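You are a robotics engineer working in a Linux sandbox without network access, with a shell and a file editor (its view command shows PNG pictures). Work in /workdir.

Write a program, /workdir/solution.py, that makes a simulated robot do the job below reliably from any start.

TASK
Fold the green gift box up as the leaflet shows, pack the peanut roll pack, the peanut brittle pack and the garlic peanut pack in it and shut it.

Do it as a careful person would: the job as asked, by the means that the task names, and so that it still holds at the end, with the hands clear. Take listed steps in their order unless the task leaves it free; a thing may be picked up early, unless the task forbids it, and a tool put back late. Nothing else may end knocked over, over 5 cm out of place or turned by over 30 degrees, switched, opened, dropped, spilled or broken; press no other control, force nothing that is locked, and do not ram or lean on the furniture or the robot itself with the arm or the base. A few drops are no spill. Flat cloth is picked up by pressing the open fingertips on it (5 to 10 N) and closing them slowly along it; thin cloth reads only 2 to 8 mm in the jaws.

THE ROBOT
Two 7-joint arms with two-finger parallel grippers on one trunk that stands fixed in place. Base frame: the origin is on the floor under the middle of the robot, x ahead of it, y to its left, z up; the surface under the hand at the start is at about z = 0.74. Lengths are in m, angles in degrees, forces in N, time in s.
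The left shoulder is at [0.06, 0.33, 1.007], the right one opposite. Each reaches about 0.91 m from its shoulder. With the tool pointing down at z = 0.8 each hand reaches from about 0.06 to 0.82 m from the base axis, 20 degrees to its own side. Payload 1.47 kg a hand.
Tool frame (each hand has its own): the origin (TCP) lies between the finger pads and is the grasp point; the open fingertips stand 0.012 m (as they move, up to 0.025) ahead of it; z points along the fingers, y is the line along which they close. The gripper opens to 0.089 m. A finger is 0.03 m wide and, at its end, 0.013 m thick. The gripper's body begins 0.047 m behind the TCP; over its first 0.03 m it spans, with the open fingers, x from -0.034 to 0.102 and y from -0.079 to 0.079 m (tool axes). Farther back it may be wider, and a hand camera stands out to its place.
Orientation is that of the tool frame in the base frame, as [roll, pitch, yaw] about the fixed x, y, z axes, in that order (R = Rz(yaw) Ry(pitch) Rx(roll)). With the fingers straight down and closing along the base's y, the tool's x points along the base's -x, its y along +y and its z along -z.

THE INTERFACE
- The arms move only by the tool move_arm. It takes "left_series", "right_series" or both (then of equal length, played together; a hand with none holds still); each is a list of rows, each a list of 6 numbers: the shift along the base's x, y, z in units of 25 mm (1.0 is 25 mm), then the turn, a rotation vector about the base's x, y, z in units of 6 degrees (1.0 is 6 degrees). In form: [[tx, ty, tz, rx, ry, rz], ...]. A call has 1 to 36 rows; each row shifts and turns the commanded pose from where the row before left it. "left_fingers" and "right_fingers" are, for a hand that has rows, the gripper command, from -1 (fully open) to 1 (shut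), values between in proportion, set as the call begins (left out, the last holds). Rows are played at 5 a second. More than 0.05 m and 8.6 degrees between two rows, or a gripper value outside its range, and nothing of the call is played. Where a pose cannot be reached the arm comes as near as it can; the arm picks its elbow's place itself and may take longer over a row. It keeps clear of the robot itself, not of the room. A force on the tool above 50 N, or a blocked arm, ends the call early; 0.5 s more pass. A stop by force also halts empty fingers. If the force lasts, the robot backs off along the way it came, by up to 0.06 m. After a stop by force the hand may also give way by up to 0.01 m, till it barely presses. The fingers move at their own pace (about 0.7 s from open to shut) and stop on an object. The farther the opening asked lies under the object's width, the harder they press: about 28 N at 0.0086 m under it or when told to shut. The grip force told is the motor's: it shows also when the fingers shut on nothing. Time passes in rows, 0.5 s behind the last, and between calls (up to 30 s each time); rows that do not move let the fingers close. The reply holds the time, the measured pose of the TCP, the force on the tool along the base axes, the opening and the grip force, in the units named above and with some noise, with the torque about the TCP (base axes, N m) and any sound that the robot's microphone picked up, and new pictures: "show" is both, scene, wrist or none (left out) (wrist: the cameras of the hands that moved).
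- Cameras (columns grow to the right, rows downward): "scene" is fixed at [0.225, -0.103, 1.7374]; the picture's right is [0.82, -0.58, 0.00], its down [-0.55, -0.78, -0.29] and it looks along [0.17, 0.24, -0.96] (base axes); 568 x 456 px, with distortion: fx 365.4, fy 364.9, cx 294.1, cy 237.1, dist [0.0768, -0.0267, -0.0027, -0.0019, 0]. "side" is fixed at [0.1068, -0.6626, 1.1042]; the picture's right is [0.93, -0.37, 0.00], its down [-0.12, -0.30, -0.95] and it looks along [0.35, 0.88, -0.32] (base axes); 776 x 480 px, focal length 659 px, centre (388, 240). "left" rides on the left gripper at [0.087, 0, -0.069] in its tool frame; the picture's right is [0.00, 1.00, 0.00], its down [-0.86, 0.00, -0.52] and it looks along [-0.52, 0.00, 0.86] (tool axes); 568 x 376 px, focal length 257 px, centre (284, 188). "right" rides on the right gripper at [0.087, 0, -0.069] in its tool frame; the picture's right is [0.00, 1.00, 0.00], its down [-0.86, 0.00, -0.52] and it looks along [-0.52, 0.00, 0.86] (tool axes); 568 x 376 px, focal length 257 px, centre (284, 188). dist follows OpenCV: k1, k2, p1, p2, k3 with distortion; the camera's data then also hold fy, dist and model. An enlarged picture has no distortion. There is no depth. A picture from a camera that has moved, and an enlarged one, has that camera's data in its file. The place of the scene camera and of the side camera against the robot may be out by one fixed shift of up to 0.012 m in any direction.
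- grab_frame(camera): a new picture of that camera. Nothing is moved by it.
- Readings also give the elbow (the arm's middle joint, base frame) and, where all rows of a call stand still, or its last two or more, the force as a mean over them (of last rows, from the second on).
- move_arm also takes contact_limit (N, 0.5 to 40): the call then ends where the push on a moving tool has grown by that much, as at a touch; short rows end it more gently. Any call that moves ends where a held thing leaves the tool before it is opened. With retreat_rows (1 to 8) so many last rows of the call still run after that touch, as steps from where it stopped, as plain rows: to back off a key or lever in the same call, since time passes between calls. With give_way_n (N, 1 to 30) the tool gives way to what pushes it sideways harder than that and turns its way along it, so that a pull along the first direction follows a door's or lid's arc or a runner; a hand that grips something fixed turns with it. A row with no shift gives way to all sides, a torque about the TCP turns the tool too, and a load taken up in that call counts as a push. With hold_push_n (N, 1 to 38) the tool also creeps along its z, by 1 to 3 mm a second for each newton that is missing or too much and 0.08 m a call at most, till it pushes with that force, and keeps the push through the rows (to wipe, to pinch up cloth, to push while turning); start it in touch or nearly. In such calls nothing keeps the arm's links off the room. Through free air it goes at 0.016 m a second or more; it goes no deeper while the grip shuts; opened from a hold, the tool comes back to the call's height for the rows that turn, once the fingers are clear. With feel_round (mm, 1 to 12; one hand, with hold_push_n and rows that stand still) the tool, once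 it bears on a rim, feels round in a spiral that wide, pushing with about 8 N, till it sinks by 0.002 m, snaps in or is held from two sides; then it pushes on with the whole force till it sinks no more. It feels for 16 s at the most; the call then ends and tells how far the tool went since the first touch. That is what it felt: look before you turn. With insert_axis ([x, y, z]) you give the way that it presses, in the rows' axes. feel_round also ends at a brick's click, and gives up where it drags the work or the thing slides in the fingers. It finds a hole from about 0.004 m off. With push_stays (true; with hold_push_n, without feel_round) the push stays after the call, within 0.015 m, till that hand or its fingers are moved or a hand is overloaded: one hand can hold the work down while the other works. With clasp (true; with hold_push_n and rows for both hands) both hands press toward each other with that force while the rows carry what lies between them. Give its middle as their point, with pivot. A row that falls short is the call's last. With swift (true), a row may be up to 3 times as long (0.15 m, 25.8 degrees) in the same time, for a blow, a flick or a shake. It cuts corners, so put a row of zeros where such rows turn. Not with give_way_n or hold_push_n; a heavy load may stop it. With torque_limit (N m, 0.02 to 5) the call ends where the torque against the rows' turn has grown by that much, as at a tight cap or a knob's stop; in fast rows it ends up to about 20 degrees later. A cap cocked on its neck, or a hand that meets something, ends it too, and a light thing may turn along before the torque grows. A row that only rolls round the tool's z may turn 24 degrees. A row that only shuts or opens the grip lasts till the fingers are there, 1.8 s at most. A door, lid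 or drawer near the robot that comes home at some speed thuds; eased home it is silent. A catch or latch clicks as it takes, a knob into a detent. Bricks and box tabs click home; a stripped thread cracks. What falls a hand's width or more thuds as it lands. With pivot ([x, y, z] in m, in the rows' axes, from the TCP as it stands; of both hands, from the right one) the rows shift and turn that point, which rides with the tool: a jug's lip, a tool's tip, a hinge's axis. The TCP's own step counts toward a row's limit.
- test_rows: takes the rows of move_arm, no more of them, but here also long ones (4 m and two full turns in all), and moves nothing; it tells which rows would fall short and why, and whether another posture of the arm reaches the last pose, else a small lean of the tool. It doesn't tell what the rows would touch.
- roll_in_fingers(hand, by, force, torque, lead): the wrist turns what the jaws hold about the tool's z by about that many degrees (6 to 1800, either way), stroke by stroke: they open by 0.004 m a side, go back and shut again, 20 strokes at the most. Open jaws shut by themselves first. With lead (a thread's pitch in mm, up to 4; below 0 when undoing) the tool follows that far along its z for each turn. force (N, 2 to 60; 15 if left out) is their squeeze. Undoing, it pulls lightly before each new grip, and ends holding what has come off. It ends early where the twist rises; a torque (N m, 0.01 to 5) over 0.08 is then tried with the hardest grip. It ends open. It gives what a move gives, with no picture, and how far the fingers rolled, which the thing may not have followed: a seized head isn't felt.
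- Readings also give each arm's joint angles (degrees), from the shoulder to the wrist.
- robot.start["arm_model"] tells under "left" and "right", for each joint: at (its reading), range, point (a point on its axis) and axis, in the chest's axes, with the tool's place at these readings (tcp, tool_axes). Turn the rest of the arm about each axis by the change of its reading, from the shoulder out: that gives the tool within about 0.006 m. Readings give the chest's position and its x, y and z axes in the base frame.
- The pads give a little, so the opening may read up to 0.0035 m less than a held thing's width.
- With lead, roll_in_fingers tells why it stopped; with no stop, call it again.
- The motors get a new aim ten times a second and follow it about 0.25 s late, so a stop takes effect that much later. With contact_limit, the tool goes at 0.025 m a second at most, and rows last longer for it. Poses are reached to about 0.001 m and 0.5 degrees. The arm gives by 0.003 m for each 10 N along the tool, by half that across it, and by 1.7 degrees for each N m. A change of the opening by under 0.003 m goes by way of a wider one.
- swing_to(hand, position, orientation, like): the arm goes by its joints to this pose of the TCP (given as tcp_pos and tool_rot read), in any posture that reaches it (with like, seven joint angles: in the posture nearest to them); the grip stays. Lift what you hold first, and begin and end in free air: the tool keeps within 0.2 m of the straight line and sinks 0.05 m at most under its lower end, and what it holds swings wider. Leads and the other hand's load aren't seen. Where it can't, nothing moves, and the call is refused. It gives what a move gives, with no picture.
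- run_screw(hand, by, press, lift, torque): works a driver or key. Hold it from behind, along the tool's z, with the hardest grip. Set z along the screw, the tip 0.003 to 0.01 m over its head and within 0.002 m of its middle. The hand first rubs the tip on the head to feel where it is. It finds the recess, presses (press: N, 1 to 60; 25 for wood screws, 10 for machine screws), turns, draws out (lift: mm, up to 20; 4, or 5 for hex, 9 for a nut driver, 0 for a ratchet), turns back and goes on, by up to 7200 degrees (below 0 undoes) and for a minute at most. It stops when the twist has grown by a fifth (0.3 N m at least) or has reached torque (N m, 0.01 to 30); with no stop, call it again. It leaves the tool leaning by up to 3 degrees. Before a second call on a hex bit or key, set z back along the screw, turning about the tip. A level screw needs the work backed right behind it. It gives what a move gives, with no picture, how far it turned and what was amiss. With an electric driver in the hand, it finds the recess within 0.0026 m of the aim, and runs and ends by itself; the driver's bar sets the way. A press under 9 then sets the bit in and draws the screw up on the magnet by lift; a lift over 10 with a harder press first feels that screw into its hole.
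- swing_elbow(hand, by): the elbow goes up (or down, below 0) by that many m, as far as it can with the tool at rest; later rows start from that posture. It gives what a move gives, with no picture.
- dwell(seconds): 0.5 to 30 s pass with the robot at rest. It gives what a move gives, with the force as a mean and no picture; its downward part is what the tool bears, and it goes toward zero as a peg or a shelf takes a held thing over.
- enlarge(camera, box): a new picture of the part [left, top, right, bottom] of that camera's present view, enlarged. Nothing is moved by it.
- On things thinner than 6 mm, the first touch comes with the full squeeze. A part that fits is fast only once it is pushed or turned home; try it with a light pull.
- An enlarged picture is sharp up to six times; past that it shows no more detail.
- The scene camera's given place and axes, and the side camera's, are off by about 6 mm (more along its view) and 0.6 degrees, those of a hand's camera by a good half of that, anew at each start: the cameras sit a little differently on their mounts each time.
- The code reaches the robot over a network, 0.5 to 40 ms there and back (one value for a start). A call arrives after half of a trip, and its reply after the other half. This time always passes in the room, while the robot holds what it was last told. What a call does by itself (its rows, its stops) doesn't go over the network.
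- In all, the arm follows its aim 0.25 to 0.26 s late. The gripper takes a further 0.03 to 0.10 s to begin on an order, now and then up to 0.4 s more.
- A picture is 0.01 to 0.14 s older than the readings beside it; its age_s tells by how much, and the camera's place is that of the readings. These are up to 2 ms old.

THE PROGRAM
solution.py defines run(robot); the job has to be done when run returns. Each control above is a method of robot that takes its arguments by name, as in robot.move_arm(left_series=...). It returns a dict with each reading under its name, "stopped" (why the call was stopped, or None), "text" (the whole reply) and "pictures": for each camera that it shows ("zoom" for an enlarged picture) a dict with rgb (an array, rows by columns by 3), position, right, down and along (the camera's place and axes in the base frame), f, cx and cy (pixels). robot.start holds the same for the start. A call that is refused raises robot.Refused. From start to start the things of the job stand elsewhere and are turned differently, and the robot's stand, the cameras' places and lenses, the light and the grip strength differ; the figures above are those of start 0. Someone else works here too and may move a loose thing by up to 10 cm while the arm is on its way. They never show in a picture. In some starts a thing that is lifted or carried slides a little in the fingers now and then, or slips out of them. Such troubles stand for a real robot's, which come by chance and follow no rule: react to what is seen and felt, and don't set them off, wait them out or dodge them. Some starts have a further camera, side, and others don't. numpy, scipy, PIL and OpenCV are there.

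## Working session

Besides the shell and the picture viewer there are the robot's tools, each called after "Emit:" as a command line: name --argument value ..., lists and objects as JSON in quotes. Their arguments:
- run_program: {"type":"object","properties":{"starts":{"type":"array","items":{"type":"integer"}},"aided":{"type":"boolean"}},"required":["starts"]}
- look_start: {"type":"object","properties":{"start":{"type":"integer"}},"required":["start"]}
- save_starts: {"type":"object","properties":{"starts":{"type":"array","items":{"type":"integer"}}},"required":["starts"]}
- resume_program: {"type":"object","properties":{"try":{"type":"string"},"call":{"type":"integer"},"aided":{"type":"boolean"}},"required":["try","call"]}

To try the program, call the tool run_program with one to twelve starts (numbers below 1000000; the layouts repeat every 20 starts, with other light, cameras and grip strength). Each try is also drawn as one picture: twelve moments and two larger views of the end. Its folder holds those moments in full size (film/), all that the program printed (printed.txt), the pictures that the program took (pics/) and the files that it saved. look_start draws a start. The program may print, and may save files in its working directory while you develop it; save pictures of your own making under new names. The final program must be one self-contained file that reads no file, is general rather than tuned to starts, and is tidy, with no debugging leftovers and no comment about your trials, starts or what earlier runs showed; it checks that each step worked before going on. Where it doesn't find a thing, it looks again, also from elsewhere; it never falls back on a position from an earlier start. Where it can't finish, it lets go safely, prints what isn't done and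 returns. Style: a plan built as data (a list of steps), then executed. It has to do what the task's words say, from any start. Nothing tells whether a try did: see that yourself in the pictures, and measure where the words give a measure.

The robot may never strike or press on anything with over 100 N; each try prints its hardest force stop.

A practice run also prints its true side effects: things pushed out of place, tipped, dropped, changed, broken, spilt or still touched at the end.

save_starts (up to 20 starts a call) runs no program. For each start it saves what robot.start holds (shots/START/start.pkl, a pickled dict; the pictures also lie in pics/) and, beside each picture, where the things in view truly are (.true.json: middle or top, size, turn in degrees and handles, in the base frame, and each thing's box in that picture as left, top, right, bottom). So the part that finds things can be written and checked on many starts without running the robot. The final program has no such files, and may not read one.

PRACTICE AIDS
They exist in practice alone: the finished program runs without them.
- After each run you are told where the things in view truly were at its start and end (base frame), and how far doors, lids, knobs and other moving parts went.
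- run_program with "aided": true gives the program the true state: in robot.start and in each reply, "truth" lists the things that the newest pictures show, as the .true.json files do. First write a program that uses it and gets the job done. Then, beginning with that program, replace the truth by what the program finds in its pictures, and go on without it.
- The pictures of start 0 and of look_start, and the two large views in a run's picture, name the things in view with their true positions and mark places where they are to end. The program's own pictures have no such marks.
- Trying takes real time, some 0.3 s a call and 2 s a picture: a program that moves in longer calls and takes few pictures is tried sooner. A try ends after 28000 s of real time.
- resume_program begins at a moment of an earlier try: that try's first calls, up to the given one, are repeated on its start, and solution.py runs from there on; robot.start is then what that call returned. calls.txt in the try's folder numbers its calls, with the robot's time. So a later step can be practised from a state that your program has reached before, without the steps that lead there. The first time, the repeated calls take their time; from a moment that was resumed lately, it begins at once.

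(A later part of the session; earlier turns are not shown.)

```bash
cd /workdir; cat dev/n/place.py dev/n/aid.py dev/n/main0.py dev/n/model.py dev/n/ed.py; cat /tmp/r.py; ls dev runs | head -120
```

```text
# ---------------------------------------------------------------- where the box lies for each part of the job

MAP_ORIGIN, MAP_CELL, MAP_SHAPE = vec(0.1, -0.6), 0.005, (170, 270)
PLACES = np.array([(x, y, yaw) for x in np.arange(0.34, 0.585, 0.01) for y in np.arange(-0.04, 0.385, 0.01)
                   for yaw in np.arange(-120, 1, 5.0)])

# poses: the hands' most awkward poses; rim, feet: points (x, y, room) of the card and of the fingers on the
# table, with the room that each of them needs
Stage = namedtuple('Stage', 'poses rim feet yaw')
Room = namedtuple('Room', 'card feet')


def both(*arguments):
    return [(hand, sided(hand, *arguments)) for hand in HANDS]


def rim_of(right_half, room=0.012):
    return [(s * x, y, room) for x, y in right_half for s in (-1, 1)]


SIDES_RIM = rim_of([(0.211, -0.049), (0.211, 0), (0.211, 0.049), (0.155, -0.054), (0.155, 0.054)])
BLANK_RIM = SIDES_RIM + rim_of([(0.03, -0.11), (0.1, -0.11), (0.14, -0.093), (0.14, 0.093), (0.135, 0.155),
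                                (0.135, 0.192), (0.075, 0.26), (0.025, 0.2665)])
WALLS_RIM = SIDES_RIM + rim_of([(0.03, -0.06), (0.14, -0.065), (0.14, 0.065), (0.135, 0.1), (0.04, 0.11)])
BOX_RIM = rim_of([(0.03, -0.055), (0.094, -0.055), (0.094, 0), (0.094, 0.055), (0.03, 0.055)])
ROLL_POSE = ((0.091, 0.028, 0.02), -90, (0, -40))
WALLS_STAGE = Stage(
    [('right', FRONT_EDGE.inside(-0.012)), ('right', FRONT_EDGE.pose(-0.04, 0.02)), ('left', TUCK_EDGE.inside(-0.012)),
     ('right', Pose((0.19, 0, 0), 0, (15, 0))), ('left', Pose((-0.045, -0.07, 0.11), 0, (0, -25))),
     ('left', Pose((-0.04, 0.03, 0.03), 90, (-12, 0)))],
    BLANK_RIM, [(0.028, -0.137, 0.025), (0.028, 0.293, 0.04)] + rim_of([(0.09, -0.05)], 0.02), -55)
SIDES_STAGE = Stage(
    both((0.238, 0, 0), 180) + both((0.15, 0.1, 0.04), -115, (45, 15))
    + both((0.14, -0.1, 0.03), -115, (30, -4)) + both((0.19, 0, 0.02), -115, (42, -8)) + [(hand, on_floor(hand)) for hand in HANDS]
    + [('left', SIDE_FOOT.inside(0))],
    WALLS_RIM, rim_of([(0.238, 0)], 0.03) + rim_of([(0.2, 0.1), (0.15, 0.1), (0.05, 0.12), (0.15, -0.09)], 0.02), -90)
BOX_FEET = rim_of([(0.094, -0.055), (0.094, 0.055), (0, -0.06)], 0.03) + rim_of([(0.14, 0.13), (0.05, 0.13)], 0.02)
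ROLL_STAGE = {
    hand: Stage([(hand, sided(hand, *ROLL_POSE)), (hand, standing_up(hand, -90)[0]), (OTHER[hand], holder)],
                BOX_RIM, BOX_FEET + [(0.2 * SIGN[hand], 0, 0.025)], -90)
    for hand, holder in (('right', Pose((-0.098, 0, 0.055), 180)), ('left', Pose((0.091, -0.012, 0.06), -90, (0, -12))))}
LID_STAGE = Stage(
    both((0.03, 0.06, 0.15), 180, (20, 0)) + both((0.15, 0.09, 0.12), -90, (45, 15)) + both((0.03, -0.04, 0.07), -90, (28, -12))
    + [('right', Pose((-0.044, 0, 0.01), -90, (9, -8))), ('right', Pose((0.01, 0.07, 0.155), 180, (0, -95))),
       ('right', Pose((0.01, 0.08, 0.24), 180))],
    BOX_RIM, BOX_FEET, -85)


def placed(frames, point):
    c, s = cos(frames[:, 2]), sin(frames[:, 2])
    return np.stack([frames[:, 0] + c * point[0] - s * point[1], frames[:, 1] + s * point[0] + c * point[1]], axis=1)


def excess(amount, scale):
    return (np.maximum(amount, 0) / scale) ** 2


def strain(hand, pose, frames):
    """How hard the pose is for the arm, for each place of the box."""
    up = -attitude(pose.az, pose.lean)[:, 2]
    wrist = np.asarray(pose.point) + 0.271 * up
    arm = np.c_[placed(frames, wrist), np.full(len(frames), wrist[2])] - SHOULDER[hand]
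    along = np.c_[placed(frames * (0, 0, 1), up), np.full(len(frames), up[2])]
    rise = np.sum(arm * along, axis=1)
    length = np.linalg.norm(arm, axis=1)
    stretch = np.hypot(np.sqrt(length ** 2 - rise ** 2) - 0.076, rise)
    az = MIDDLE_AZ[hand] + wrap(pose.az + frames[:, 2] - MIDDLE_AZ[hand])
    roll = wrist_roll(hand, az, arm[:, 0], arm[:, 1])
    across = np.linalg.norm(arm + SHOULDER[hand] - SHOULDER[OTHER[hand]], axis=1)
    near = np.linalg.norm(placed(frames, pose.point) - SHOULDER[hand][:2], axis=1)
    return (excess(0.42 - across, 0.02) + excess(0.36 - near, 0.008) + excess(stretch - 0.55, 0.04) + excess(stretch - 0.615, 0.004) + excess(0.32 - stretch, 0.04)
            + excess(0.25 - stretch, 0.006) + excess(-182 - roll, 6) + excess(roll - 140, 6))


def crowding(room, rim, frames):
    """How far the points of the rim lack room on the table, for each place of the box."""
    total = np.zeros(len(frames))
    for x, y, needed in rim:
        cells = ((placed(frames, (x, y)) - MAP_ORIGIN) / MAP_CELL).T
        total += excess(needed - ndimage.map_coordinates(room, cells, order=1, mode='nearest'), 0.004)
    return total


def room_in(free):
    """Distances to the nearest thing or edge; the card, unlike a finger, may stick out over the table's near edge."""
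    x = MAP_ORIGIN[0] + MAP_CELL * np.arange(MAP_SHAPE[0])
    edge = x[np.argmax(free[:, 100:190].mean(axis=1) > 0.5)]
    brink = (x > max(edge - 0.07, 0.215)) & (x < edge + 0.015)
    return Room(*[MAP_CELL * (ndimage.distance_transform_edt(cells) - ndimage.distance_transform_edt(~cells))
                  for cells in (free | brink[:, None], free)])


def stage_cost(room, stage, frames):
    return (sum(strain(hand, pose, frames) for hand, pose in stage.poses) + crowding(room.card, stage.rim, frames)
            + crowding(room.feet, stage.feet, frames) + ((frames[:, 2] - stage.yaw) / 25) ** 2)


def best_carry(room, stage, frame, box, failed=()):
    """The best way to a better place for the stage, as (edges to clasp or None, goal); None if it is good as it is."""
    here = np.array([frame])
    cost = stage_cost(room, stage, PLACES)
    now = stage_cost(room, stage, here)[0]
    keep = np.argsort(cost)[:np.count_nonzero(cost < now - 2.5)]
    if not len(keep):
        return None
    goals, cost = PLACES[keep], cost[keep]
    flat = box['front'] < 30
    rim = BLANK_RIM if box['back'] < 30 else BOX_RIM if box['right outer'] > 30 else WALLS_RIM
    tight = crowding(room.card, rim, here)[0]
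    for k in (0.25, 0.5, 0.75):
        cost = cost + np.maximum(crowding(room.card, rim, here + k * (goals - here)) - tight, 0)
    best = None
    for edges in CLASPS if flat else [None]:
        poses = [(e.hand, e.inside(-e.room)) for e in edges] if flat else [('right', front_pinch(box))]
        feet = [(*pose.point[:2], 0.012) for _, pose in poses] if flat else []

        def effort(frames):
            return 0.5 * sum(strain(hand, pose, frames) for hand, pose in poses) + crowding(room.feet, feet, frames)

        total = cost + effort(goals) + effort(here)[0] + 30 * failed.count(edges)
        i = np.argmin(total)
        if best is None or total[i] < best[0]:
            best = (total[i], edges, tuple(goals[i]))
    return best[1:] if best[0] < now else None


# ---- development only: truth in place of sight
import os, pickle, time
EDGE=[.255,.20,.24,.18,.305,.295,.26,.19,.35,.355,.205,.23,.21,.205,.235,.235,.255,.25,.295,.255]
BOARD=[.01,-.04,-.05,-.13,-.23,-.15,-.09,.06,-.17,-.17,-.14,-.23,-.04,-.24,-.01,-.21,-.13,-.04,-.14,.05]
TRAYS=[(0.417, -0.134, -164.0), (0.381, -0.184, -23.0), (0.492, -0.099, 134.0), (0.411, -0.233, 50.0), (0.46, -0.26, 90), (0.491, -0.294, -24.0), (0.415, -0.179, -150.0), (0.405, -0.175, -44.0), (0.569, -0.32, 150.0), (0.68, -0.28, 0), (0.452, -0.219, -127.0), (0.5, -0.286, 100.0), (0.445, -0.172, 127.0), (0.44, -0.31, 105), (0.427, -0.14, -28.0), (0.492, -0.325, 120.0), (0.48, -0.29, -96), (0.463, -0.079, -5.0), (0.52, -0.14, 80), (0.476, -0.105, -19.0)]
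START=int(os.getcwd().split('start')[-1]) if 'start' in os.getcwd() else 0
np.set_printoptions(precision=3,suppress=True,linewidth=200)
def tname(n):
    n=n.replace('green gift box ','')
    return {'front wall':'front','back wall':'back','tuck flap':'tuck'}.get(n,n.replace(' outer wall',' outer').replace(' inner wall',' inner').replace(' wall top',' top').replace('lid wing','wing').replace('lid ','') if n!='lid' else n)
def short(k): return ''.join(w[0] for w in k.split()).upper() if ' ' in k else k
PIV={'back':(0,.0535),'front':(0,-.0535),'left outer':(-.0933,0),'right outer':(.0933,0)}
def truth_state(T,frame):
    ang={k:t['now'] for k,t in T.items() if 'now' in t}
    A,B=[],[]
    if 'green gift box' in T: A.append((0,0)); B.append(T['green gift box']['centre'][:2])
    for k,p in PIV.items():
        if k in T: A.append(p); B.append(T[k]['pivot'][:2])
    if not A: return None,ang
    A=np.array(A);B=np.array(B);a=A-A.mean(0);b=B-B.mean(0)
    yaw=np.degrees(np.arctan2((a[:,0]*b[:,1]-a[:,1]*b[:,0]).sum(),(a*b).sum())) if len(A)>2 else T['green gift box']['yaw'] if 'green gift box' in T else frame[2]
    if 'green gift box' in T: y2=T['green gift box']['yaw']; yaw=y2+np.clip(wrap(yaw-y2),-.5,.5) if abs(wrap(yaw-y2))<20 else yaw
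    c=B.mean(0)-about_z(yaw)[:2,:2]@A.mean(0)
    return (c[0],c[1],yaw),ang
class Counted:
    def __init__(s,r): s._r=r; s.n=0; s.start=r.start; s.Refused=r.Refused; s.T={}; s.shots=[]; s.tray=dict(centre=TRAYS[START%20][:2],yaw=TRAYS[START%20][2]); s.last=r.start; s.note(r.start)
    def note(s,r):
        for t in r.get('truth') or []:
            s.T[tname(t['name'])]=t
            if t['name']=='snack tray': s.tray=t
    def __getattr__(s,k):
        f=getattr(s._r,k)
        def call(**kw):
            s.n+=1; r=f(**kw); s.note(r)
            if k in('move_arm','swing_to'):
                s.last=r
                extra=[l for l in r['text'].split('\n') if not l.startswith(('clock','left_','right_','chest','left joints','right joints','truth')) and 'as much as was asked' not in l and 'stops so far' not in l and 'force on the tool changed' not in l and 'mean' not in l]
                if extra and not (len(extra)==1 and 'left the tool' in extra[0]): print('   !!',s.n,' | '.join(extra)[:200])
            return r
        return call
def zoom(job,P,half,cam='scene'):
    R=job.rig.robot; c=job.scene if cam=='scene' else R.start['pictures'][cam]; d=np.array(P)-c['position']; z=d@c['along']
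    u=c['cx']+c['f']*(d@c['right'])/z; v=c['cy']+c['f']*(d@c['down'])/z; k=c['f']*half/z; H,W=c['rgb'].shape[:2]
    return R.enlarge(camera=cam,box=[int(max(0,u-k*W/H)),int(max(0,v-k)),int(min(W,u+k*W/H)),int(min(H,v+k))])['pictures']['zoom']
def report(job,tag):
    R=job.rig.robot; fr,ang=truth_state(R.T,job.rig.frame); f0=job.rig.frame; off=''
    if fr and 'green gift box' in R.T:
        d=about_z(-f0[2])@vec(fr[0]-f0[0],fr[1]-f0[1],0)*1000; b=R.T['green gift box']
        off='off %.1f %.1f yaw %.1f'%(d[0],d[1],wrap(fr[2]-f0[2]))+(' z %.0f tilt %s'%((b['centre'][2]-.741)*1000,b.get('tilt')) if b.get('tilt') or b['centre'][2]>.7415 else '')
    packs=[(k.split()[-2][0],np.round(about_z(-f0[2])@(vec(*t['centre'])-vec(f0[0],f0[1],TABLE))*1000).astype(int).tolist(),round(wrap(t['yaw']-f0[2])%180),t['tilt']) for k,t in R.T.items() if k.endswith('pack') and np.hypot(t['centre'][0]-f0[0],t['centre'][1]-f0[1])<.1]
    if packs and tag in('roll','brittle','room','garlic','shut','tuck'): off+=' '+str(packs)
    for k in ('lid','left wing','right wing','tuck'):
        if k in R.T and 'back' not in ang and 'centre' in R.T[k] and ang[k]<20:
            f=fr or f0; q=about_z(-f[2])@(vec(*R.T[k]['centre'])-vec(f[0],f[1],TABLE)); ang['back']=np.degrees(np.arctan2(q[2],q[1]-.0535))-(ang[k]*.14 if k=='tuck' else 0)
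    print(' >',R.n,tag,' '.join('%s=%.0f'%(short(k),v) for k,v in sorted(ang.items()) if abs(v)>2.5),'|',off,'| F',*(np.round(job.rig.force(h)).astype(int) for h in HANDS))
    return fr,ang
def SAY(rig,tag,hand,*more):
    if tag!='arc60': return
    R=rig.robot; R.T={}; p=R.grab_frame(camera=hand)['pictures'][hand]; cv2.imwrite('p%03d_%s.jpg'%(R.n,tag),p['rgb'][...,::-1])
    print('  .',R.n,tag,' '.join('%s=%.0f'%(short(k),t['now']) for k,t in sorted(R.T.items()) if abs(t.get('now',0))>1.5),'| F',*(np.round(rig.force(h),1) for h in HANDS),*(np.round(rig.measured(h,LEADING_EDGE)*1000,1) for h in HANDS),*more)
PEEK=None
def peek(job,tag):
    if PEEK is not None and not any(tag.startswith(p) for p in PEEK): return
    R=job.rig.robot; R.T={}; f=job.rig.frame
    if tag in('lifted','above','seated'):
        p=R.grab_frame(camera='right')['pictures']['right']; keep(job,tag,[p])
        print(' >',R.n,tag,np.round(job.rig.force('right'),1),job.rig.opening('right'),[(k.split()[-2],t['centre'],t['yaw'],t['tilt']) for k,t in R.T.items() if k.endswith('pack')]); return
    p=zoom(job,(f[0]+.02,f[1],TABLE+.07),.15); cv2.imwrite('p%03d_%s.jpg'%(R.n,tag.replace(' ','_')),p['rgb'][...,::-1])
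    if 'side' in R.start['pictures']: cv2.imwrite('s%03d_%s.jpg'%(R.n,tag.replace(' ','_')),zoom(job,(f[0]+.02,f[1],TABLE+.07),.12,'side')['rgb'][...,::-1])
    report(job,tag)
def keep(job,tag,pics):
    R=job.rig.robot
    pickle.dump(dict(pics=pics,truth=dict(R.T),frame=job.rig.frame,box=dict(job.box),tools={h:job.rig.tool(h) for h in HANDS},open={h:job.rig.opening(h) for h in HANDS}),open('k%03d_%s.pkl'%(R.n,tag.replace(' ','_')),'wb'))
EAR_IN, WALL_UP = 62, 72
HINGES = ['front', 'back', 'lid', 'tuck'] + [f'{h} {p}' for h in HANDS for p in ('front ear', 'back ear', 'outer', 'top', 'inner', 'wing')]
Step = namedtuple('Step', 'name act done tries', defaults=(3,))


class Job:
    def __init__(self, robot):
        self.rig = Rig(robot)
        self.box = dict.fromkeys(HINGES, 0.0)
        self.locked = dict.fromkeys(HANDS, False)
        self.stowed = set()
        self.room, self.failed = None, []
        self.scene = robot.start['pictures'].get('scene')

    peek = peek

    def survey(self):
        rig = self.rig; R = rig.robot
        for hand, y in (('left', 0.32), ('right', -0.04)):
            rig.swing(hand, Pose((0.42, y, 0.32), 180 - 15 * SIGN[hand], (0, 0)))
        R.T = {}
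        keep(self, 'survey1', [R.grab_frame(camera=c)['pictures'][c] for c in (*HANDS, 'scene')])
        for hand, y in (('left', 0.32), ('right', -0.04)):
            rig.swing(hand, Pose((0.47, y, HIGH), 0))
        keep(self, 'survey2', [R.grab_frame(camera=c)['pictures'][c] for c in (*HANDS, 'scene')])
        self.true_room()
        rig.frame = truth_state(R.T, WORLD)[0]

    def true_room(self):
        t = self.rig.robot.tray; tray = (*t['centre'][:2], t['yaw']); s = START % 20
        X,Y=np.meshgrid(MAP_ORIGIN[0]+MAP_CELL*np.arange(MAP_SHAPE[0]),MAP_ORIGIN[1]+MAP_CELL*np.arange(MAP_SHAPE[1]),indexing='ij')
        e=EDGE[s]; free=(X>e)&(X<e+.465)&~((X>e+.42)&(Y<BOARD[s]))
        u=(X-tray[0])*cos(tray[2])+(Y-tray[1])*sin(tray[2]); v=-(X-tray[0])*sin(tray[2])+(Y-tray[1])*cos(tray[2])
        free&=~((abs(u)<.065)&(abs(v)<.135))
        self.room=room_in(free)

    def look(self, tag):
        rig = self.rig; R = rig.robot
        frame = rig.frame
        rig.frame = WORLD
        x, y = np.clip(frame[0] - 0.04, 0.43, 0.48), np.clip(frame[1], 0.0, 0.2)
        rig.gather({hand: Pose((x, y - 0.14 * s, 0.3), 180 - 20 * s, (-4, -14 * s)) for hand, s in SIGN.items()})
        rig.frame = frame
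        R.T = {}
        pics = [R.grab_frame(camera=c)['pictures'][c] for c in HANDS]
        pics.append(zoom(self, (frame[0] + .03, frame[1], TABLE + .03), .22))
        for c in ('side',) * ('side' in R.start['pictures']): R.grab_frame(camera=c)
        if 'tuck' not in R.T and self.box['back'] < 30 < self.box['front']: zoom(self, vec(*frame[:2], TABLE) + about_z(frame[2]) @ (vec(0, .24, .01) if self.box['back'] < 30 else vec(0, .09, .17)), .06)
        keep(self, tag, pics)
        fr, ang = report(self, tag)
        if fr: rig.frame = fr
        self.box.update({k: v for k, v in ang.items() if k in self.box})
        if tag == 'swing' and 'back' in ang and ang['back'] < 20 and 'tuck' not in ang: self.box['tuck'] = 0

    def find_pack(self, name):
        rig = self.rig; R = rig.robot
        rig.move({'right': Pose((0.42, -0.2, HIGH), -195)}, step=0.04, trim=True)
        R.T = {}
        keep(self, 'tray', [R.grab_frame(camera='right')['pictures']['right']])
        if not any(name in k for k in R.T): R.grab_frame(camera='scene')
        t = [t for k, t in R.T.items() if name in k and k.endswith('pack')][0]
        return vec(*t['centre']) - vec(0, 0, TABLE), t['yaw']

    def carry_for(self, stage):
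        return best_carry(self.room, stage, self.rig.frame, self.box, self.failed)


def place(job, stage):
    edges, goal = job.carry_for(stage)
    print('   carry', None if edges is None else CLASPS.index(edges), np.round(goal, 3))
    job.failed.append(edges)
    if edges is None:
        carry_by_wall(job.rig, job.box, goal)
    else:
        carry_flat(job.rig, edges, goal)
    job.failed.pop()


def placing(name, stage):
    return Step(name, partial(place, stage=stage), lambda job: job.carry_for(stage) is None)


PLAN = [
    placing('place A', WALLS_STAGE),
    Step('front', raise_front, lambda job: job.box['front'] > 70, 4),
    Step('tuck up', raise_tuck, lambda job: job.box['tuck'] > 40 or job.box['back'] > 35, 4),
    Step('swing', swing_back, lambda job: job.box['back'] > 35),
    Step('back', press_back, lambda job: job.box['back'] > 70),
    placing('place B', SIDES_STAGE),
    *[Step(f'{hand} ears', partial(fold_ears, hand=hand), lambda job, hand=hand: min(job.box[f'{hand} front ear'], job.box[f'{hand} back ear']) >= EAR_IN) for hand in HANDS],
    Step('left flap', partial(lift_flap, hand='left'), lambda job: job.box['left inner'] > 16),
    Step('left side', partial(raise_side, hand='left'), lambda job: job.box['left outer'] > 38),
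    Step('right flap', partial(lift_flap, hand='right'), lambda job: job.box['right inner'] > 16),
    Step('right side', partial(raise_side, hand='right'), lambda job: job.box['right outer'] > 38),
    placing('place B1', ROLL_STAGE['right']),
    Step('right roll', partial(roll_side, hand='right'), lambda job: job.locked['right'], 2),
    placing('place B2', ROLL_STAGE['left']),
    Step('left roll', partial(roll_side, hand='left'), lambda job: job.locked['left'], 2),
    placing('place C', LID_STAGE),
    *[Step(f'{name}', partial(stow_pack, name=name) if name != 'room' else part_packs, lambda job, name=name: name in job.stowed, 2) for name in ('roll','brittle','room','garlic')],
    *[Step(f'{hand} wing', partial(fold_wing, hand=hand), lambda job, hand=hand: job.box[f'{hand} wing'] > 62, 2) for hand in HANDS[::-1]],
    Step('tuck', fold_tuck, lambda job: job.box['tuck'] > 45),
    Step('shut', shut_lid, lambda job: job.box['lid'] > 80, 1),
]
FIRST = None


def run(robot):
    job = Job(Counted(robot)); rig = job.rig; R = rig.robot
    names = [s.name for s in PLAN]
    if FIRST is None:
        job.survey()
    else:
        job.scene = R.grab_frame(camera='scene')['pictures']['scene']
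        for c in HANDS: R.grab_frame(camera=c)
        job.true_room(); rig.frame = truth_state(R.T, WORLD)[0]; job.box.update(RESUME); job.look('resume')
    for step in PLAN[names.index(FIRST) if FIRST else 0:]:
        for attempt in range(step.tries):
            if step.done(job):
                break
            try:
                step.act(job)
            except Halt as halt:
                print('  HALT', step.name, halt, *(np.round(rig.measured(h) * 1000) for h in HANDS), *(np.round(rig.force(h)) for h in HANDS), *(np.round(rig.reply[h + '_joint angles']) for h in HANDS))
                peek(job, 'halt')
                rig.retrace()
                if rig.frame == WORLD: rig.frame = job.frame
            job.look(step.name); job.frame = rig.frame
        else:
            if not step.done(job) and not step.name.startswith(('place', 'nudge')):
                print('GIVE UP', step.name, R.n); return
    print('END', R.n, rig.reply['clock'])
def _mirror(p):
    return [(-x, y) for x, y in p[::-1]]


def _whole(right):
    return right + _mirror(right)


def _side(sign, name):
    ear = [(91, 55.5), (137, 55.5), (140.5, 59.5), (140.5, 92.8), (115, 106.7), (91, 109)]
    parts = {
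        'front ear': ('front', (91, 0), (0, -1), [(x, -y) for x, y in ear]),
        'back ear': ('back', (91, 0), (0, -1), ear),
        'outer': ('base', (93.3, 0), (0, -1), [(93.3, -54), (150.3, -54), (150.3, 54), (93.3, 54)]),
        'top': (name + ' outer', (150.3, 0), (0, -1), [(150.3, -52), (155.1, -52), (155.1, 52), (150.3, 52)]),
        'inner': (name + ' top', (155.1, 0), (0, -1), [(155.1, -51.5), (211.3, -49), (211.3, 49), (155.1, 51.5)]),
        'wing': ('lid', (85, 0), (0, -1), [(85, 112), (105, 121), (122, 135), (135, 155), (135, 192), (85, 208)]),
    }
    return {name + ' ' + k: (up, (sign * at[0], 0), (0, sign * axis[1]), [(sign * x, y) for x, y in p])
            for k, (up, at, axis, p) in parts.items()}


# name: (parent, point of the crease, direction of the crease, outline), in mm on the flat blank
PANELS = {
    'base': (None, (0, 0), (1, 0), _whole([(93.3, -53.5), (93.3, 53.5)])),
    'front': ('base', (0, -53.5), (-1, 0), _whole([(0, -100), (8, -103), (12, -110), (91, -110), (91, -53.5)])),
    'back': ('base', (0, 53.5), (1, 0), _whole([(91, 53.5), (91, 110.4)])),
    'lid': ('back', (0, 110.4), (1, 0), _whole([(85, 110.4), (85, 215)])),
    'tuck': ('lid', (0, 215), (1, 0), _whole([(81, 215), (81, 245), (75, 260), (60, 266.5)])),
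    **_side(1, 'right'), **_side(-1, 'left'),
}
def sub(f,*pairs):
    f='/workdir/dev/n/'+f; s=open(f).read()
    for a,b in pairs:
        assert s.count(a)==1,(f,a,s.count(a))
        s=s.replace(a,b)
    open(f,'w').write(s)
def between(f,a,b,new):
    f='/workdir/dev/n/'+f; s=open(f).read(); assert s.count(a)==1,(a,s.count(a)); i=s.index(a); j=s.index(b,i+1) if b else len(s)
    open(f,'w').write(s[:i]+new+s[j:])
FIRST='left side'; RESUME={'front':70,'back':64,'left inner':24}
PEEK=('atop','over','pinched','pressed','seated','tuck','lid','guide','home','let','halt')
dev:
b.sh
e1.py
e10.py
e11.py
e2.py
e3.py
e4.py
e5.py
e6.py
e7.py
e8.py
e9.py
f1.py
f2.py
f3.py
f4.py
f5.py
f6.py
f7.py
f8.py
f9.py
g1.py
g2.py
g3.py
g4.py
g5.py
kv.py
lib0.py
lib1.py
lib2.py
mont.py
n
rect.py
steps.py
top.py

runs:
002_start7
003_start7
004_start5
005_start5
006_start5
007_start5
008_start5
009_start5
010_start5
011_start5
012_start5
013_start5
014_start5
015_start5
016_start5
017_start5
018_start5
019_start5
020_start5
021_start5
022_start5
023_start5
024_start5
025_start5
026_start5
027_start5
028_start5
029_start11
029_start16
029_start5
030_start11
031_start11
032_start16
032_start5
033_start16
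033_start5
034_start16
035_start5
036_start16
037_start16
037_start5
038_start25
038_start5
039_start25
040_start25
041_start25
042_start25
043_start2
043_start5
043_start9
044_start19
044_start5
044_start9
045_start19
045_start5
045_start9
046_start17
046_start5
046_start8
047_start19
047_start5
047_start8
048_start19
048_start5
048_start8
049_start8
050_start8
051_start8
052_start8
053_start8
```

```bash
cd /workdir; grep -n -A3 -E "raised|stood|== (left|right) side|left side" runs/053_start8/printed.txt | head -60; echo ------; grep -n -E "raised|stood|side" runs/051_start8/printed.txt | head -40
```

```text
2: > 22 left side back=66 LBE=75 LFE=76 LI=78 LO=10 RBE=75 RFE=74 tuck=6 | off -0.9 0.0 yaw 0.0 | F [ 0 -1  0] [ 0  0 -1]
3: > 36 left side back=66 LBE=75 LFE=76 LI=80 LO=10 RBE=75 RFE=74 tuck=6 | off 0.0 1.0 yaw 0.0 | F [ 0  0 -1] [0 0 0]
4: > 50 left side back=66 LBE=75 LFE=76 LI=83 LO=9 RBE=75 RFE=74 tuck=6 | off -0.5 0.0 yaw 0.0 | F [0 0 0] [1 0 0]
5:GIVE UP left side 50
------
2: > 14 raised back=65 front=70 LBE=75 LFE=76 LI=48 LO=56 LT=10 RBE=75 RFE=74 | off -0.4 0.2 yaw 0.0 | F [-2 -1  1] [ 3 -3 10]
3: > 17 stood back=65 front=70 LBE=92 LFE=93 LI=26 LO=91 RBE=75 RFE=74 | off -0.4 0.4 yaw 0.2 | F [-1 -1 -1] [ 1 -3  8]
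4: > 26 left side back=66 LBE=75 LFE=76 LI=26 LO=43 RBE=75 RFE=74 tuck=6 | off -0.5 0.0 yaw 0.0 | F [-1  0  0] [0 1 0]
7: > 53 raised back=65 front=69 LBE=75 LFE=76 LO=52 RBE=75 RFE=75 RI=42 RO=57 RT=12 | off -0.2 0.3 yaw 0.0 | F [-2 -4 16] [2 0 2]
8: > 56 stood back=65 front=68 LBE=75 LFE=76 LO=52 RBE=89 RFE=89 RI=22 RO=88 RT=3 | off -0.2 0.3 yaw 0.0 | F [-2 -4 15] [ 0  0 -1]
9: > 66 right side back=65 LFE=76 LI=26 LO=51 RFE=74 RI=22 RO=41 RT=3 tuck=6 | off -0.1 0.5 yaw 0.0 | F [0 0 0] [ 1 -1 -1]
10: > 73 stood back=64 LBE=74 LFE=76 LI=26 LO=51 RBE=89 RFE=89 RI=22 RO=89 RT=3 | off 0.0 0.0 yaw 0.0 z 1 tilt 1 | F [-2 -1  5] [1 0 0]
20: > 129 stood back=84 LBE=90 LFE=90 LI=26 LO=90 RBE=90 RFE=90 RI=93 RO=90 RT=87 | off 0.5 -0.0 yaw 0.0 | F [0 0 0] [1 0 0]
```

```bash
cd /workdir; python3 - <<'E'
import json
t=json.load(open('shots/8/pics/'+[f for f in __import__('os').listdir('shots/8/pics') if 'scene' in f and 'true' in f][0]))
for x in (t if isinstance(t,list) else t.get('things',t)): print(x)
E
tail -32 runs/051_start8/printed.txt | cut -c1-260; ls runs/051_start8 | head -150 | tr '\n' ' '
```

```text
{'name': 'green gift box', 'centre': [0.563, 0.14, 0.741], 'size': [0.186, 0.107, 0.002], 'yaw': -26.0, 'tilt': 0, 'foot_top_z': [0.74, 0.742], 'box': [318, 236, 421, 334]}
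{'name': 'peanut roll pack', 'centre': [0.61, -0.249, 0.754], 'size': [0.084, 0.04, 0.02], 'yaw': 152.0, 'tilt': 0, 'foot_top_z': [0.744, 0.764], 'box': [165, 211, 210, 251]}
{'name': 'green gift box inside', 'top': [0.564, 0.144, 0.742], 'size': [0.147, 0.081], 'yaw': -26.0}
{'name': 'peanut brittle pack', 'centre': [0.569, -0.32, 0.754], 'size': [0.084, 0.04, 0.02], 'yaw': 149.0, 'tilt': 0, 'foot_top_z': [0.744, 0.764], 'box': [143, 181, 189, 221]}
{'name': 'garlic peanut pack', 'centre': [0.527, -0.391, 0.754], 'size': [0.084, 0.04, 0.02], 'yaw': 146.0, 'tilt': 0, 'foot_top_z': [0.744, 0.764], 'box': [122, 153, 168, 191]}
{'name': 'green gift box left front ear', 'centre': [0.425, 0.118, 0.741], 'handles': [[0.41, 0.13, 0.741]], 'moves': 'turns', 'axis': [0.44, 0.9, 0.0], 'pivot': [0.445, 0.106, 0.741], 'now': -0.0, 'shut_open': [90.0, 0.0], 'box': [366, 209, 399, 235]}
{'name': 'green gift box left outer wall', 'centre': [0.453, 0.194, 0.741], 'moves': 'turns', 'axis': [0.44, 0.9, 0.0], 'pivot': [0.479, 0.181, 0.741], 'now': -0.0, 'shut_open': [90.0, 0.0], 'box': [385, 219, 440, 274]}
{'name': 'green gift box left wall top', 'centre': [0.426, 0.207, 0.741], 'moves': 'turns', 'axis': [0.44, 0.9, 0.0], 'pivot': [0.428, 0.206, 0.741], 'now': 0.0, 'shut_open': [90.0, 0.0], 'box': [405, 219, 441, 255]}
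{'name': 'green gift box left inner wall', 'centre': [0.398, 0.221, 0.741], 'handles': [[0.38, 0.23, 0.741]], 'moves': 'turns', 'axis': [0.44, 0.9, 0.0], 'pivot': [0.424, 0.208, 0.741], 'now': 0.0, 'shut_open': [90.0, 0.0], 'box': [407, 204, 459, 254]}
{'name': 'green gift box front wall', 'centre': [0.527, 0.067, 0.741], 'moves': 'turns', 'axis': [-0.9, 0.44, 0.0], 'pivot': [0.539, 0.092, 0.741], 'now': 0.0, 'shut_open': [90.0, 0.0], 'box': [301, 217, 384, 292]}
{'name': 'green gift box left back ear', 'centre': [0.496, 0.263, 0.741], 'handles': [[0.478, 0.267, 0.741]], 'moves': 'turns', 'axis': [0.44, 0.9, 0.0], 'pivot': [0.518, 0.254, 0.741], 'now': 0.0, 'shut_open': [90.0, 0.0], 'box': [420, 262, 450, 295]}
{'name': 'snack tray', 'centre': [0.569, -0.32, 0.746], 'size': [0.13, 0.27, 0.012], 'yaw': 150.0, 'tilt': 0, 'foot_top_z': [0.74, 0.752], 'box': [109, 140, 225, 267]}
{'name': 'green gift box back wall', 'centre': [0.599, 0.214, 0.741], 'moves': 'turns', 'axis': [0.9, -0.44, 0.0], 'pivot': [0.586, 0.188, 0.741], 'now': -0.0, 'shut_open': [90.0, 0.0], 'box': [354, 275, 440, 355]}
{'name': 'green gift box left lid wing', 'centre': [0.54, 0.334, 0.741], 'handles': [[0.527, 0.353, 0.741]], 'moves': 'turns', 'axis': [0.44, 0.9, 0.0], 'pivot': [0.558, 0.323, 0.741], 'now': 0.0, 'shut_open': [90.0, 0.0], 'box': [438, 295, 484, 336]}
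{'name': 'green gift box right front ear', 'centre': [0.63, 0.017, 0.741], 'handles': [[0.648, 0.013, 0.741]], 'moves': 'turns', 'axis': [-0.44, -0.9, 0.0], 'pivot': [0.608, 0.026, 0.741], 'now': -0.0, 'shut_open': [90.0, 0.0], 'box': [288, 272, 318, 306]}
{'name': 'green gift box lid', 'centre': [0.635, 0.286, 0.741], 'moves': 'turns', 'axis': [0.9, -0.44, 0.0], 'pivot': [0.611, 0.239, 0.741], 'now': -0.0, 'shut_open': [90.0, 0.0], 'box': [376, 297, 476, 397]}
 > 122 place B2 back=84 LI=26 RBE=89 RFE=89 RI=93 RO=90 RT=86 tuck=6 | off -0.1 -2.0 yaw 0.0 | F [0 0 0] [ 1  1 -1]
 > 129 stood back=84 LBE=90 LFE=90 LI=26 LO=90 RBE=90 RFE=90 RI=93 RO=90 RT=87 | off 0.5 -0.0 yaw 0.0 | F [0 0 0] [1 0 0]
 > 131 upright back=84 LBE=90 LFE=90 LI=26 LO=90 RBE=90 RFE=90 RI=93 RO=90 RT=87 | off 0.5 -0.0 yaw 0.0 | F [0 0 0] [1 0 0]
 > 134 atop back=84 LBE=118 LFE=150 LI=26 LO=93 LT=11 RBE=90 RFE=90 RI=93 RO=90 RT=87 | off 2.1 1.0 yaw 0.0 z 8 tilt 5 | F [-8  0 -1] [ 8 -1  3]
 > 137 over back=84 LBE=89 LFE=89 LI=127 LO=88 LT=10 RBE=89 RFE=90 RI=93 RO=90 RT=87 | off 0.5 -0.0 yaw 0.0 | F [0 0 0] [0 0 0]
 > 142 pinched back=84 LBE=90 LFE=90 LI=127 LO=90 LT=50 RBE=89 RFE=89 RI=93 RO=90 RT=87 | off -0.5 0.0 yaw 0.0 z 1 tilt 0 | F [2 0 0] [-1  0  0]
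   !! 144 heard: click, click
 > 147 pressed back=84 LBE=89 LFE=90 LI=91 LO=90 LT=90 RBE=89 RFE=90 RI=93 RO=90 RT=87 | off 0.5 -0.0 yaw 0.0 | F [-2 -5 17] [ 0 -1 -1]
 > 159 left roll back=84 LFE=89 LT=88 RBE=89 RFE=89 RI=93 RO=90 RT=87 tuck=6 | off 0.0 0.0 yaw 0.0 | F [0 1 0] [ 1  0 -1]
 > 168 lifted [-0.3 -0.3 -0.7] 0.0388 [('roll', [0.609, -0.249, 0.872], 152.0, 0), ('brittle', [0.569, -0.32, 0.754], 149.0, 0), ('peanut', [0.527, -0.391, 0.754], 146.0, 0)]
 > 170 above [-0.  -0.1 -0.9] 0.0388 [('roll', [0.532, 0.017, 0.821], -180.0, 0), ('brittle', [0.569, -0.32, 0.754], 149.0, 0), ('peanut', [0.527, -0.391, 0.754], 146.0, 0)]
 > 173 seated [ 1.6 -3.1 11.4] 0.0396 [('roll', [0.53, 0.023, 0.757], -180.0, 1), ('brittle', [0.569, -0.32, 0.754], 149.0, 0), ('peanut', [0.527, -0.391, 0.754], 146.0, 0)]
 > 181 roll back=84 LFE=89 LT=88 RBE=89 RFE=89 RI=93 RO=90 RT=86 tuck=6 | off -18.0 -4.0 yaw 0.0 | F [0 1 0] [0 1 0]
 > 190 lifted [ 0.8  0.1 -1. ] 0.0396 [('roll', [0.53, 0.022, 0.752], -179.0, 0), ('brittle', [0.57, -0.32, 0.873], 149.0, 0), ('peanut', [0.527, -0.391, 0.754], 146.0, 0)]
 > 192 above [ 0.4 -0.6 -0.3] 0.0396 [('roll', [0.53, 0.022, 0.752], -179.0, 0), ('brittle', [0.528, -0.021, 0.821], 180.0, 0), ('peanut', [0.527, -0.391, 0.754], 146.0, 0)]
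 > 195 seated [11.  -5.1 28.6] 0.0396 [('roll', [0.533, 0.038, 0.752], -178.0, 0), ('brittle', [0.53, -0.006, 0.767], 180.0, 1), ('peanut', [0.527, -0.391, 0.754], 146.0, 0)]
 > 203 brittle back=83 LFE=89 LI=91 LO=90 LT=88 RFE=89 RO=90 RT=86 tuck=6 | off -16.5 -1.0 yaw 2.4 | F [-1  1  0] [0 0 0]
 > 212 lifted [-0.7  0.2 -0.5] 0.0395 [('roll', [0.528, 0.039, 0.752], -176.0, 0), ('brittle', [0.526, -0.007, 0.752], -177.0, 0), ('peanut', [0.525, -0.392, 0.872], 146.0, 0)]
 > 214 above [ 1.  -0.5  0.9] 0.0395 [('roll', [0.528, 0.039, 0.752], -176.0, 0), ('brittle', [0.526, -0.007, 0.752], -177.0, 0), ('peanut', [0.526, -0.046, 0.821], -177.0, 0)]
 > 217 seated [ 8.4 -5.9 29.5] 0.0399 [('roll', [0.529, 0.042, 0.752], -176.0, 0), ('brittle', [0.527, -0.003, 0.752], -177.0, 0), ('peanut', [0.529, -0.041, 0.77], -177.0, 4)]
 > 225 garlic back=84 LFE=89 LI=91 LO=90 LT=88 RFE=89 RO=90 RT=86 tuck=6 | off 0.6 -2.4 yaw 0.3 | F [0 0 0] [0 0 0]
 > 233 wing back=84 LT=88 lid=5 RBE=89 RFE=89 RI=93 RO=90 RT=86 RW=153 | off -0.9 -2.9 yaw -0.7 | F [0 1 4] [ 0 -1  0]
 > 242 right wing back=85 LFE=89 LI=91 LO=90 LT=88 RFE=89 RO=90 RT=86 RW=78 | off -0.5 -2.6 yaw -0.9 | F [0 0 0] [0 0 0]
 > 250 wing back=84 LBE=89 LFE=89 LI=91 LO=90 LT=88 LW=154 lid=4 RT=86 RW=78 | off 1.2 -4.7 yaw 1.4 | F [-2  0  0] [1 0 4]
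 > 259 left wing back=85 LFE=89 LI=91 LO=90 LT=88 LW=78 RFE=89 RO=90 RT=86 RW=78 | off -0.5 -4.0 yaw 1.2 | F [0 0 0] [0 0 0]
 > 267 tuck turned back=84 front=87 LT=88 LW=78 lid=7 RBE=89 RI=93 RO=90 RT=86 RW=78 tuck=69 | off 0.2 1.2 yaw -0.6 | F [-1  1  1] [0 0 1]
 > 276 tuck back=84 LFE=89 LI=91 LO=90 LT=88 LW=78 RFE=89 RO=90 RT=86 RW=78 tuck=11 | off 1.7 -0.1 yaw 0.0 | F [0 0 0] [0 0 1]
 > 284 tuck turned back=84 front=87 LT=88 LW=78 lid=5 RBE=89 RI=93 RO=90 RT=86 RW=78 tuck=71 | off -0.3 -0.3 yaw -0.4 | F [ 0 -1 -1] [1 0 3]
 > 293 tuck back=85 LFE=89 LI=91 LO=90 LT=88 LW=78 RFE=89 RO=90 RT=86 RW=78 tuck=14 | off 0.9 -1.1 yaw 0.0 | F [-1  0  0] [ 0 -1  0]
 > 301 tuck turned back=84 front=87 LT=88 LW=78 lid=6 RBE=89 RI=93 RO=90 RT=86 RW=78 tuck=70 | off 0.4 -1.6 yaw -0.3 | F [0 0 1] [ 0 -1  1]
 > 310 tuck back=85 LFE=89 LI=91 LO=90 LT=88 LW=78 RFE=89 RO=90 RT=86 RW=78 tuck=16 | off -1.1 -1.9 yaw -0.6 | F [-1  0 -1] [ 0 -1  0]
GIVE UP tuck 310
calls.txt film film.png k008_resume.pkl k026_left_side.pkl k047_right_flap.pkl k066_right_side.pkl k109_right_roll.pkl k122_place_B2.pkl k159_left_roll.pkl k162_tray.pkl k168_lifted.pkl k170_above.pkl k173_seated.pkl k181_roll.pkl k184_tray.pkl k190_lifted.pkl k192_above.pkl k195_seated.pkl k203_brittle.pkl k206_tray.pkl k212_lifted.pkl k214_above.pkl k217_seated.pkl k225_garlic.pkl k242_right_wing.pkl k259_left_wing.pkl k276_tuck.pkl k293_tuck.pkl k310_tuck.pkl p013_raised.jpg p016_stood.jpg p038_arc60.jpg p052_raised.jpg p055_stood.jpg p072_stood.jpg p079_upright.jpg p082_atop.jpg p085_over.jpg p091_pinched.jpg p095_pressed.jpg p128_stood.jpg p130_upright.jpg p133_atop.jpg p136_over.jpg p141_pinched.jpg p146_pressed.jpg p232_wing.jpg p249_wing.jpg p266_tuck_turned.jpg p283_tuck_turned.jpg p300_tuck_turned.jpg pics printed.txt s013_raised.jpg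 s016_stood.jpg s052_raised.jpg s055_stood.jpg s072_stood.jpg s079_upright.jpg s082_atop.jpg s085_over.jpg s091_pinched.jpg s095_pressed.jpg s128_stood.jpg s130_upright.jpg s133_atop.jpg s136_over.jpg s141_pinched.jpg s146_pressed.jpg s232_wing.jpg s249_wing.jpg s266_tuck_turned.jpg s283_tuck_turned.jpg s300_tuck_turned.jpg solution.py 
```

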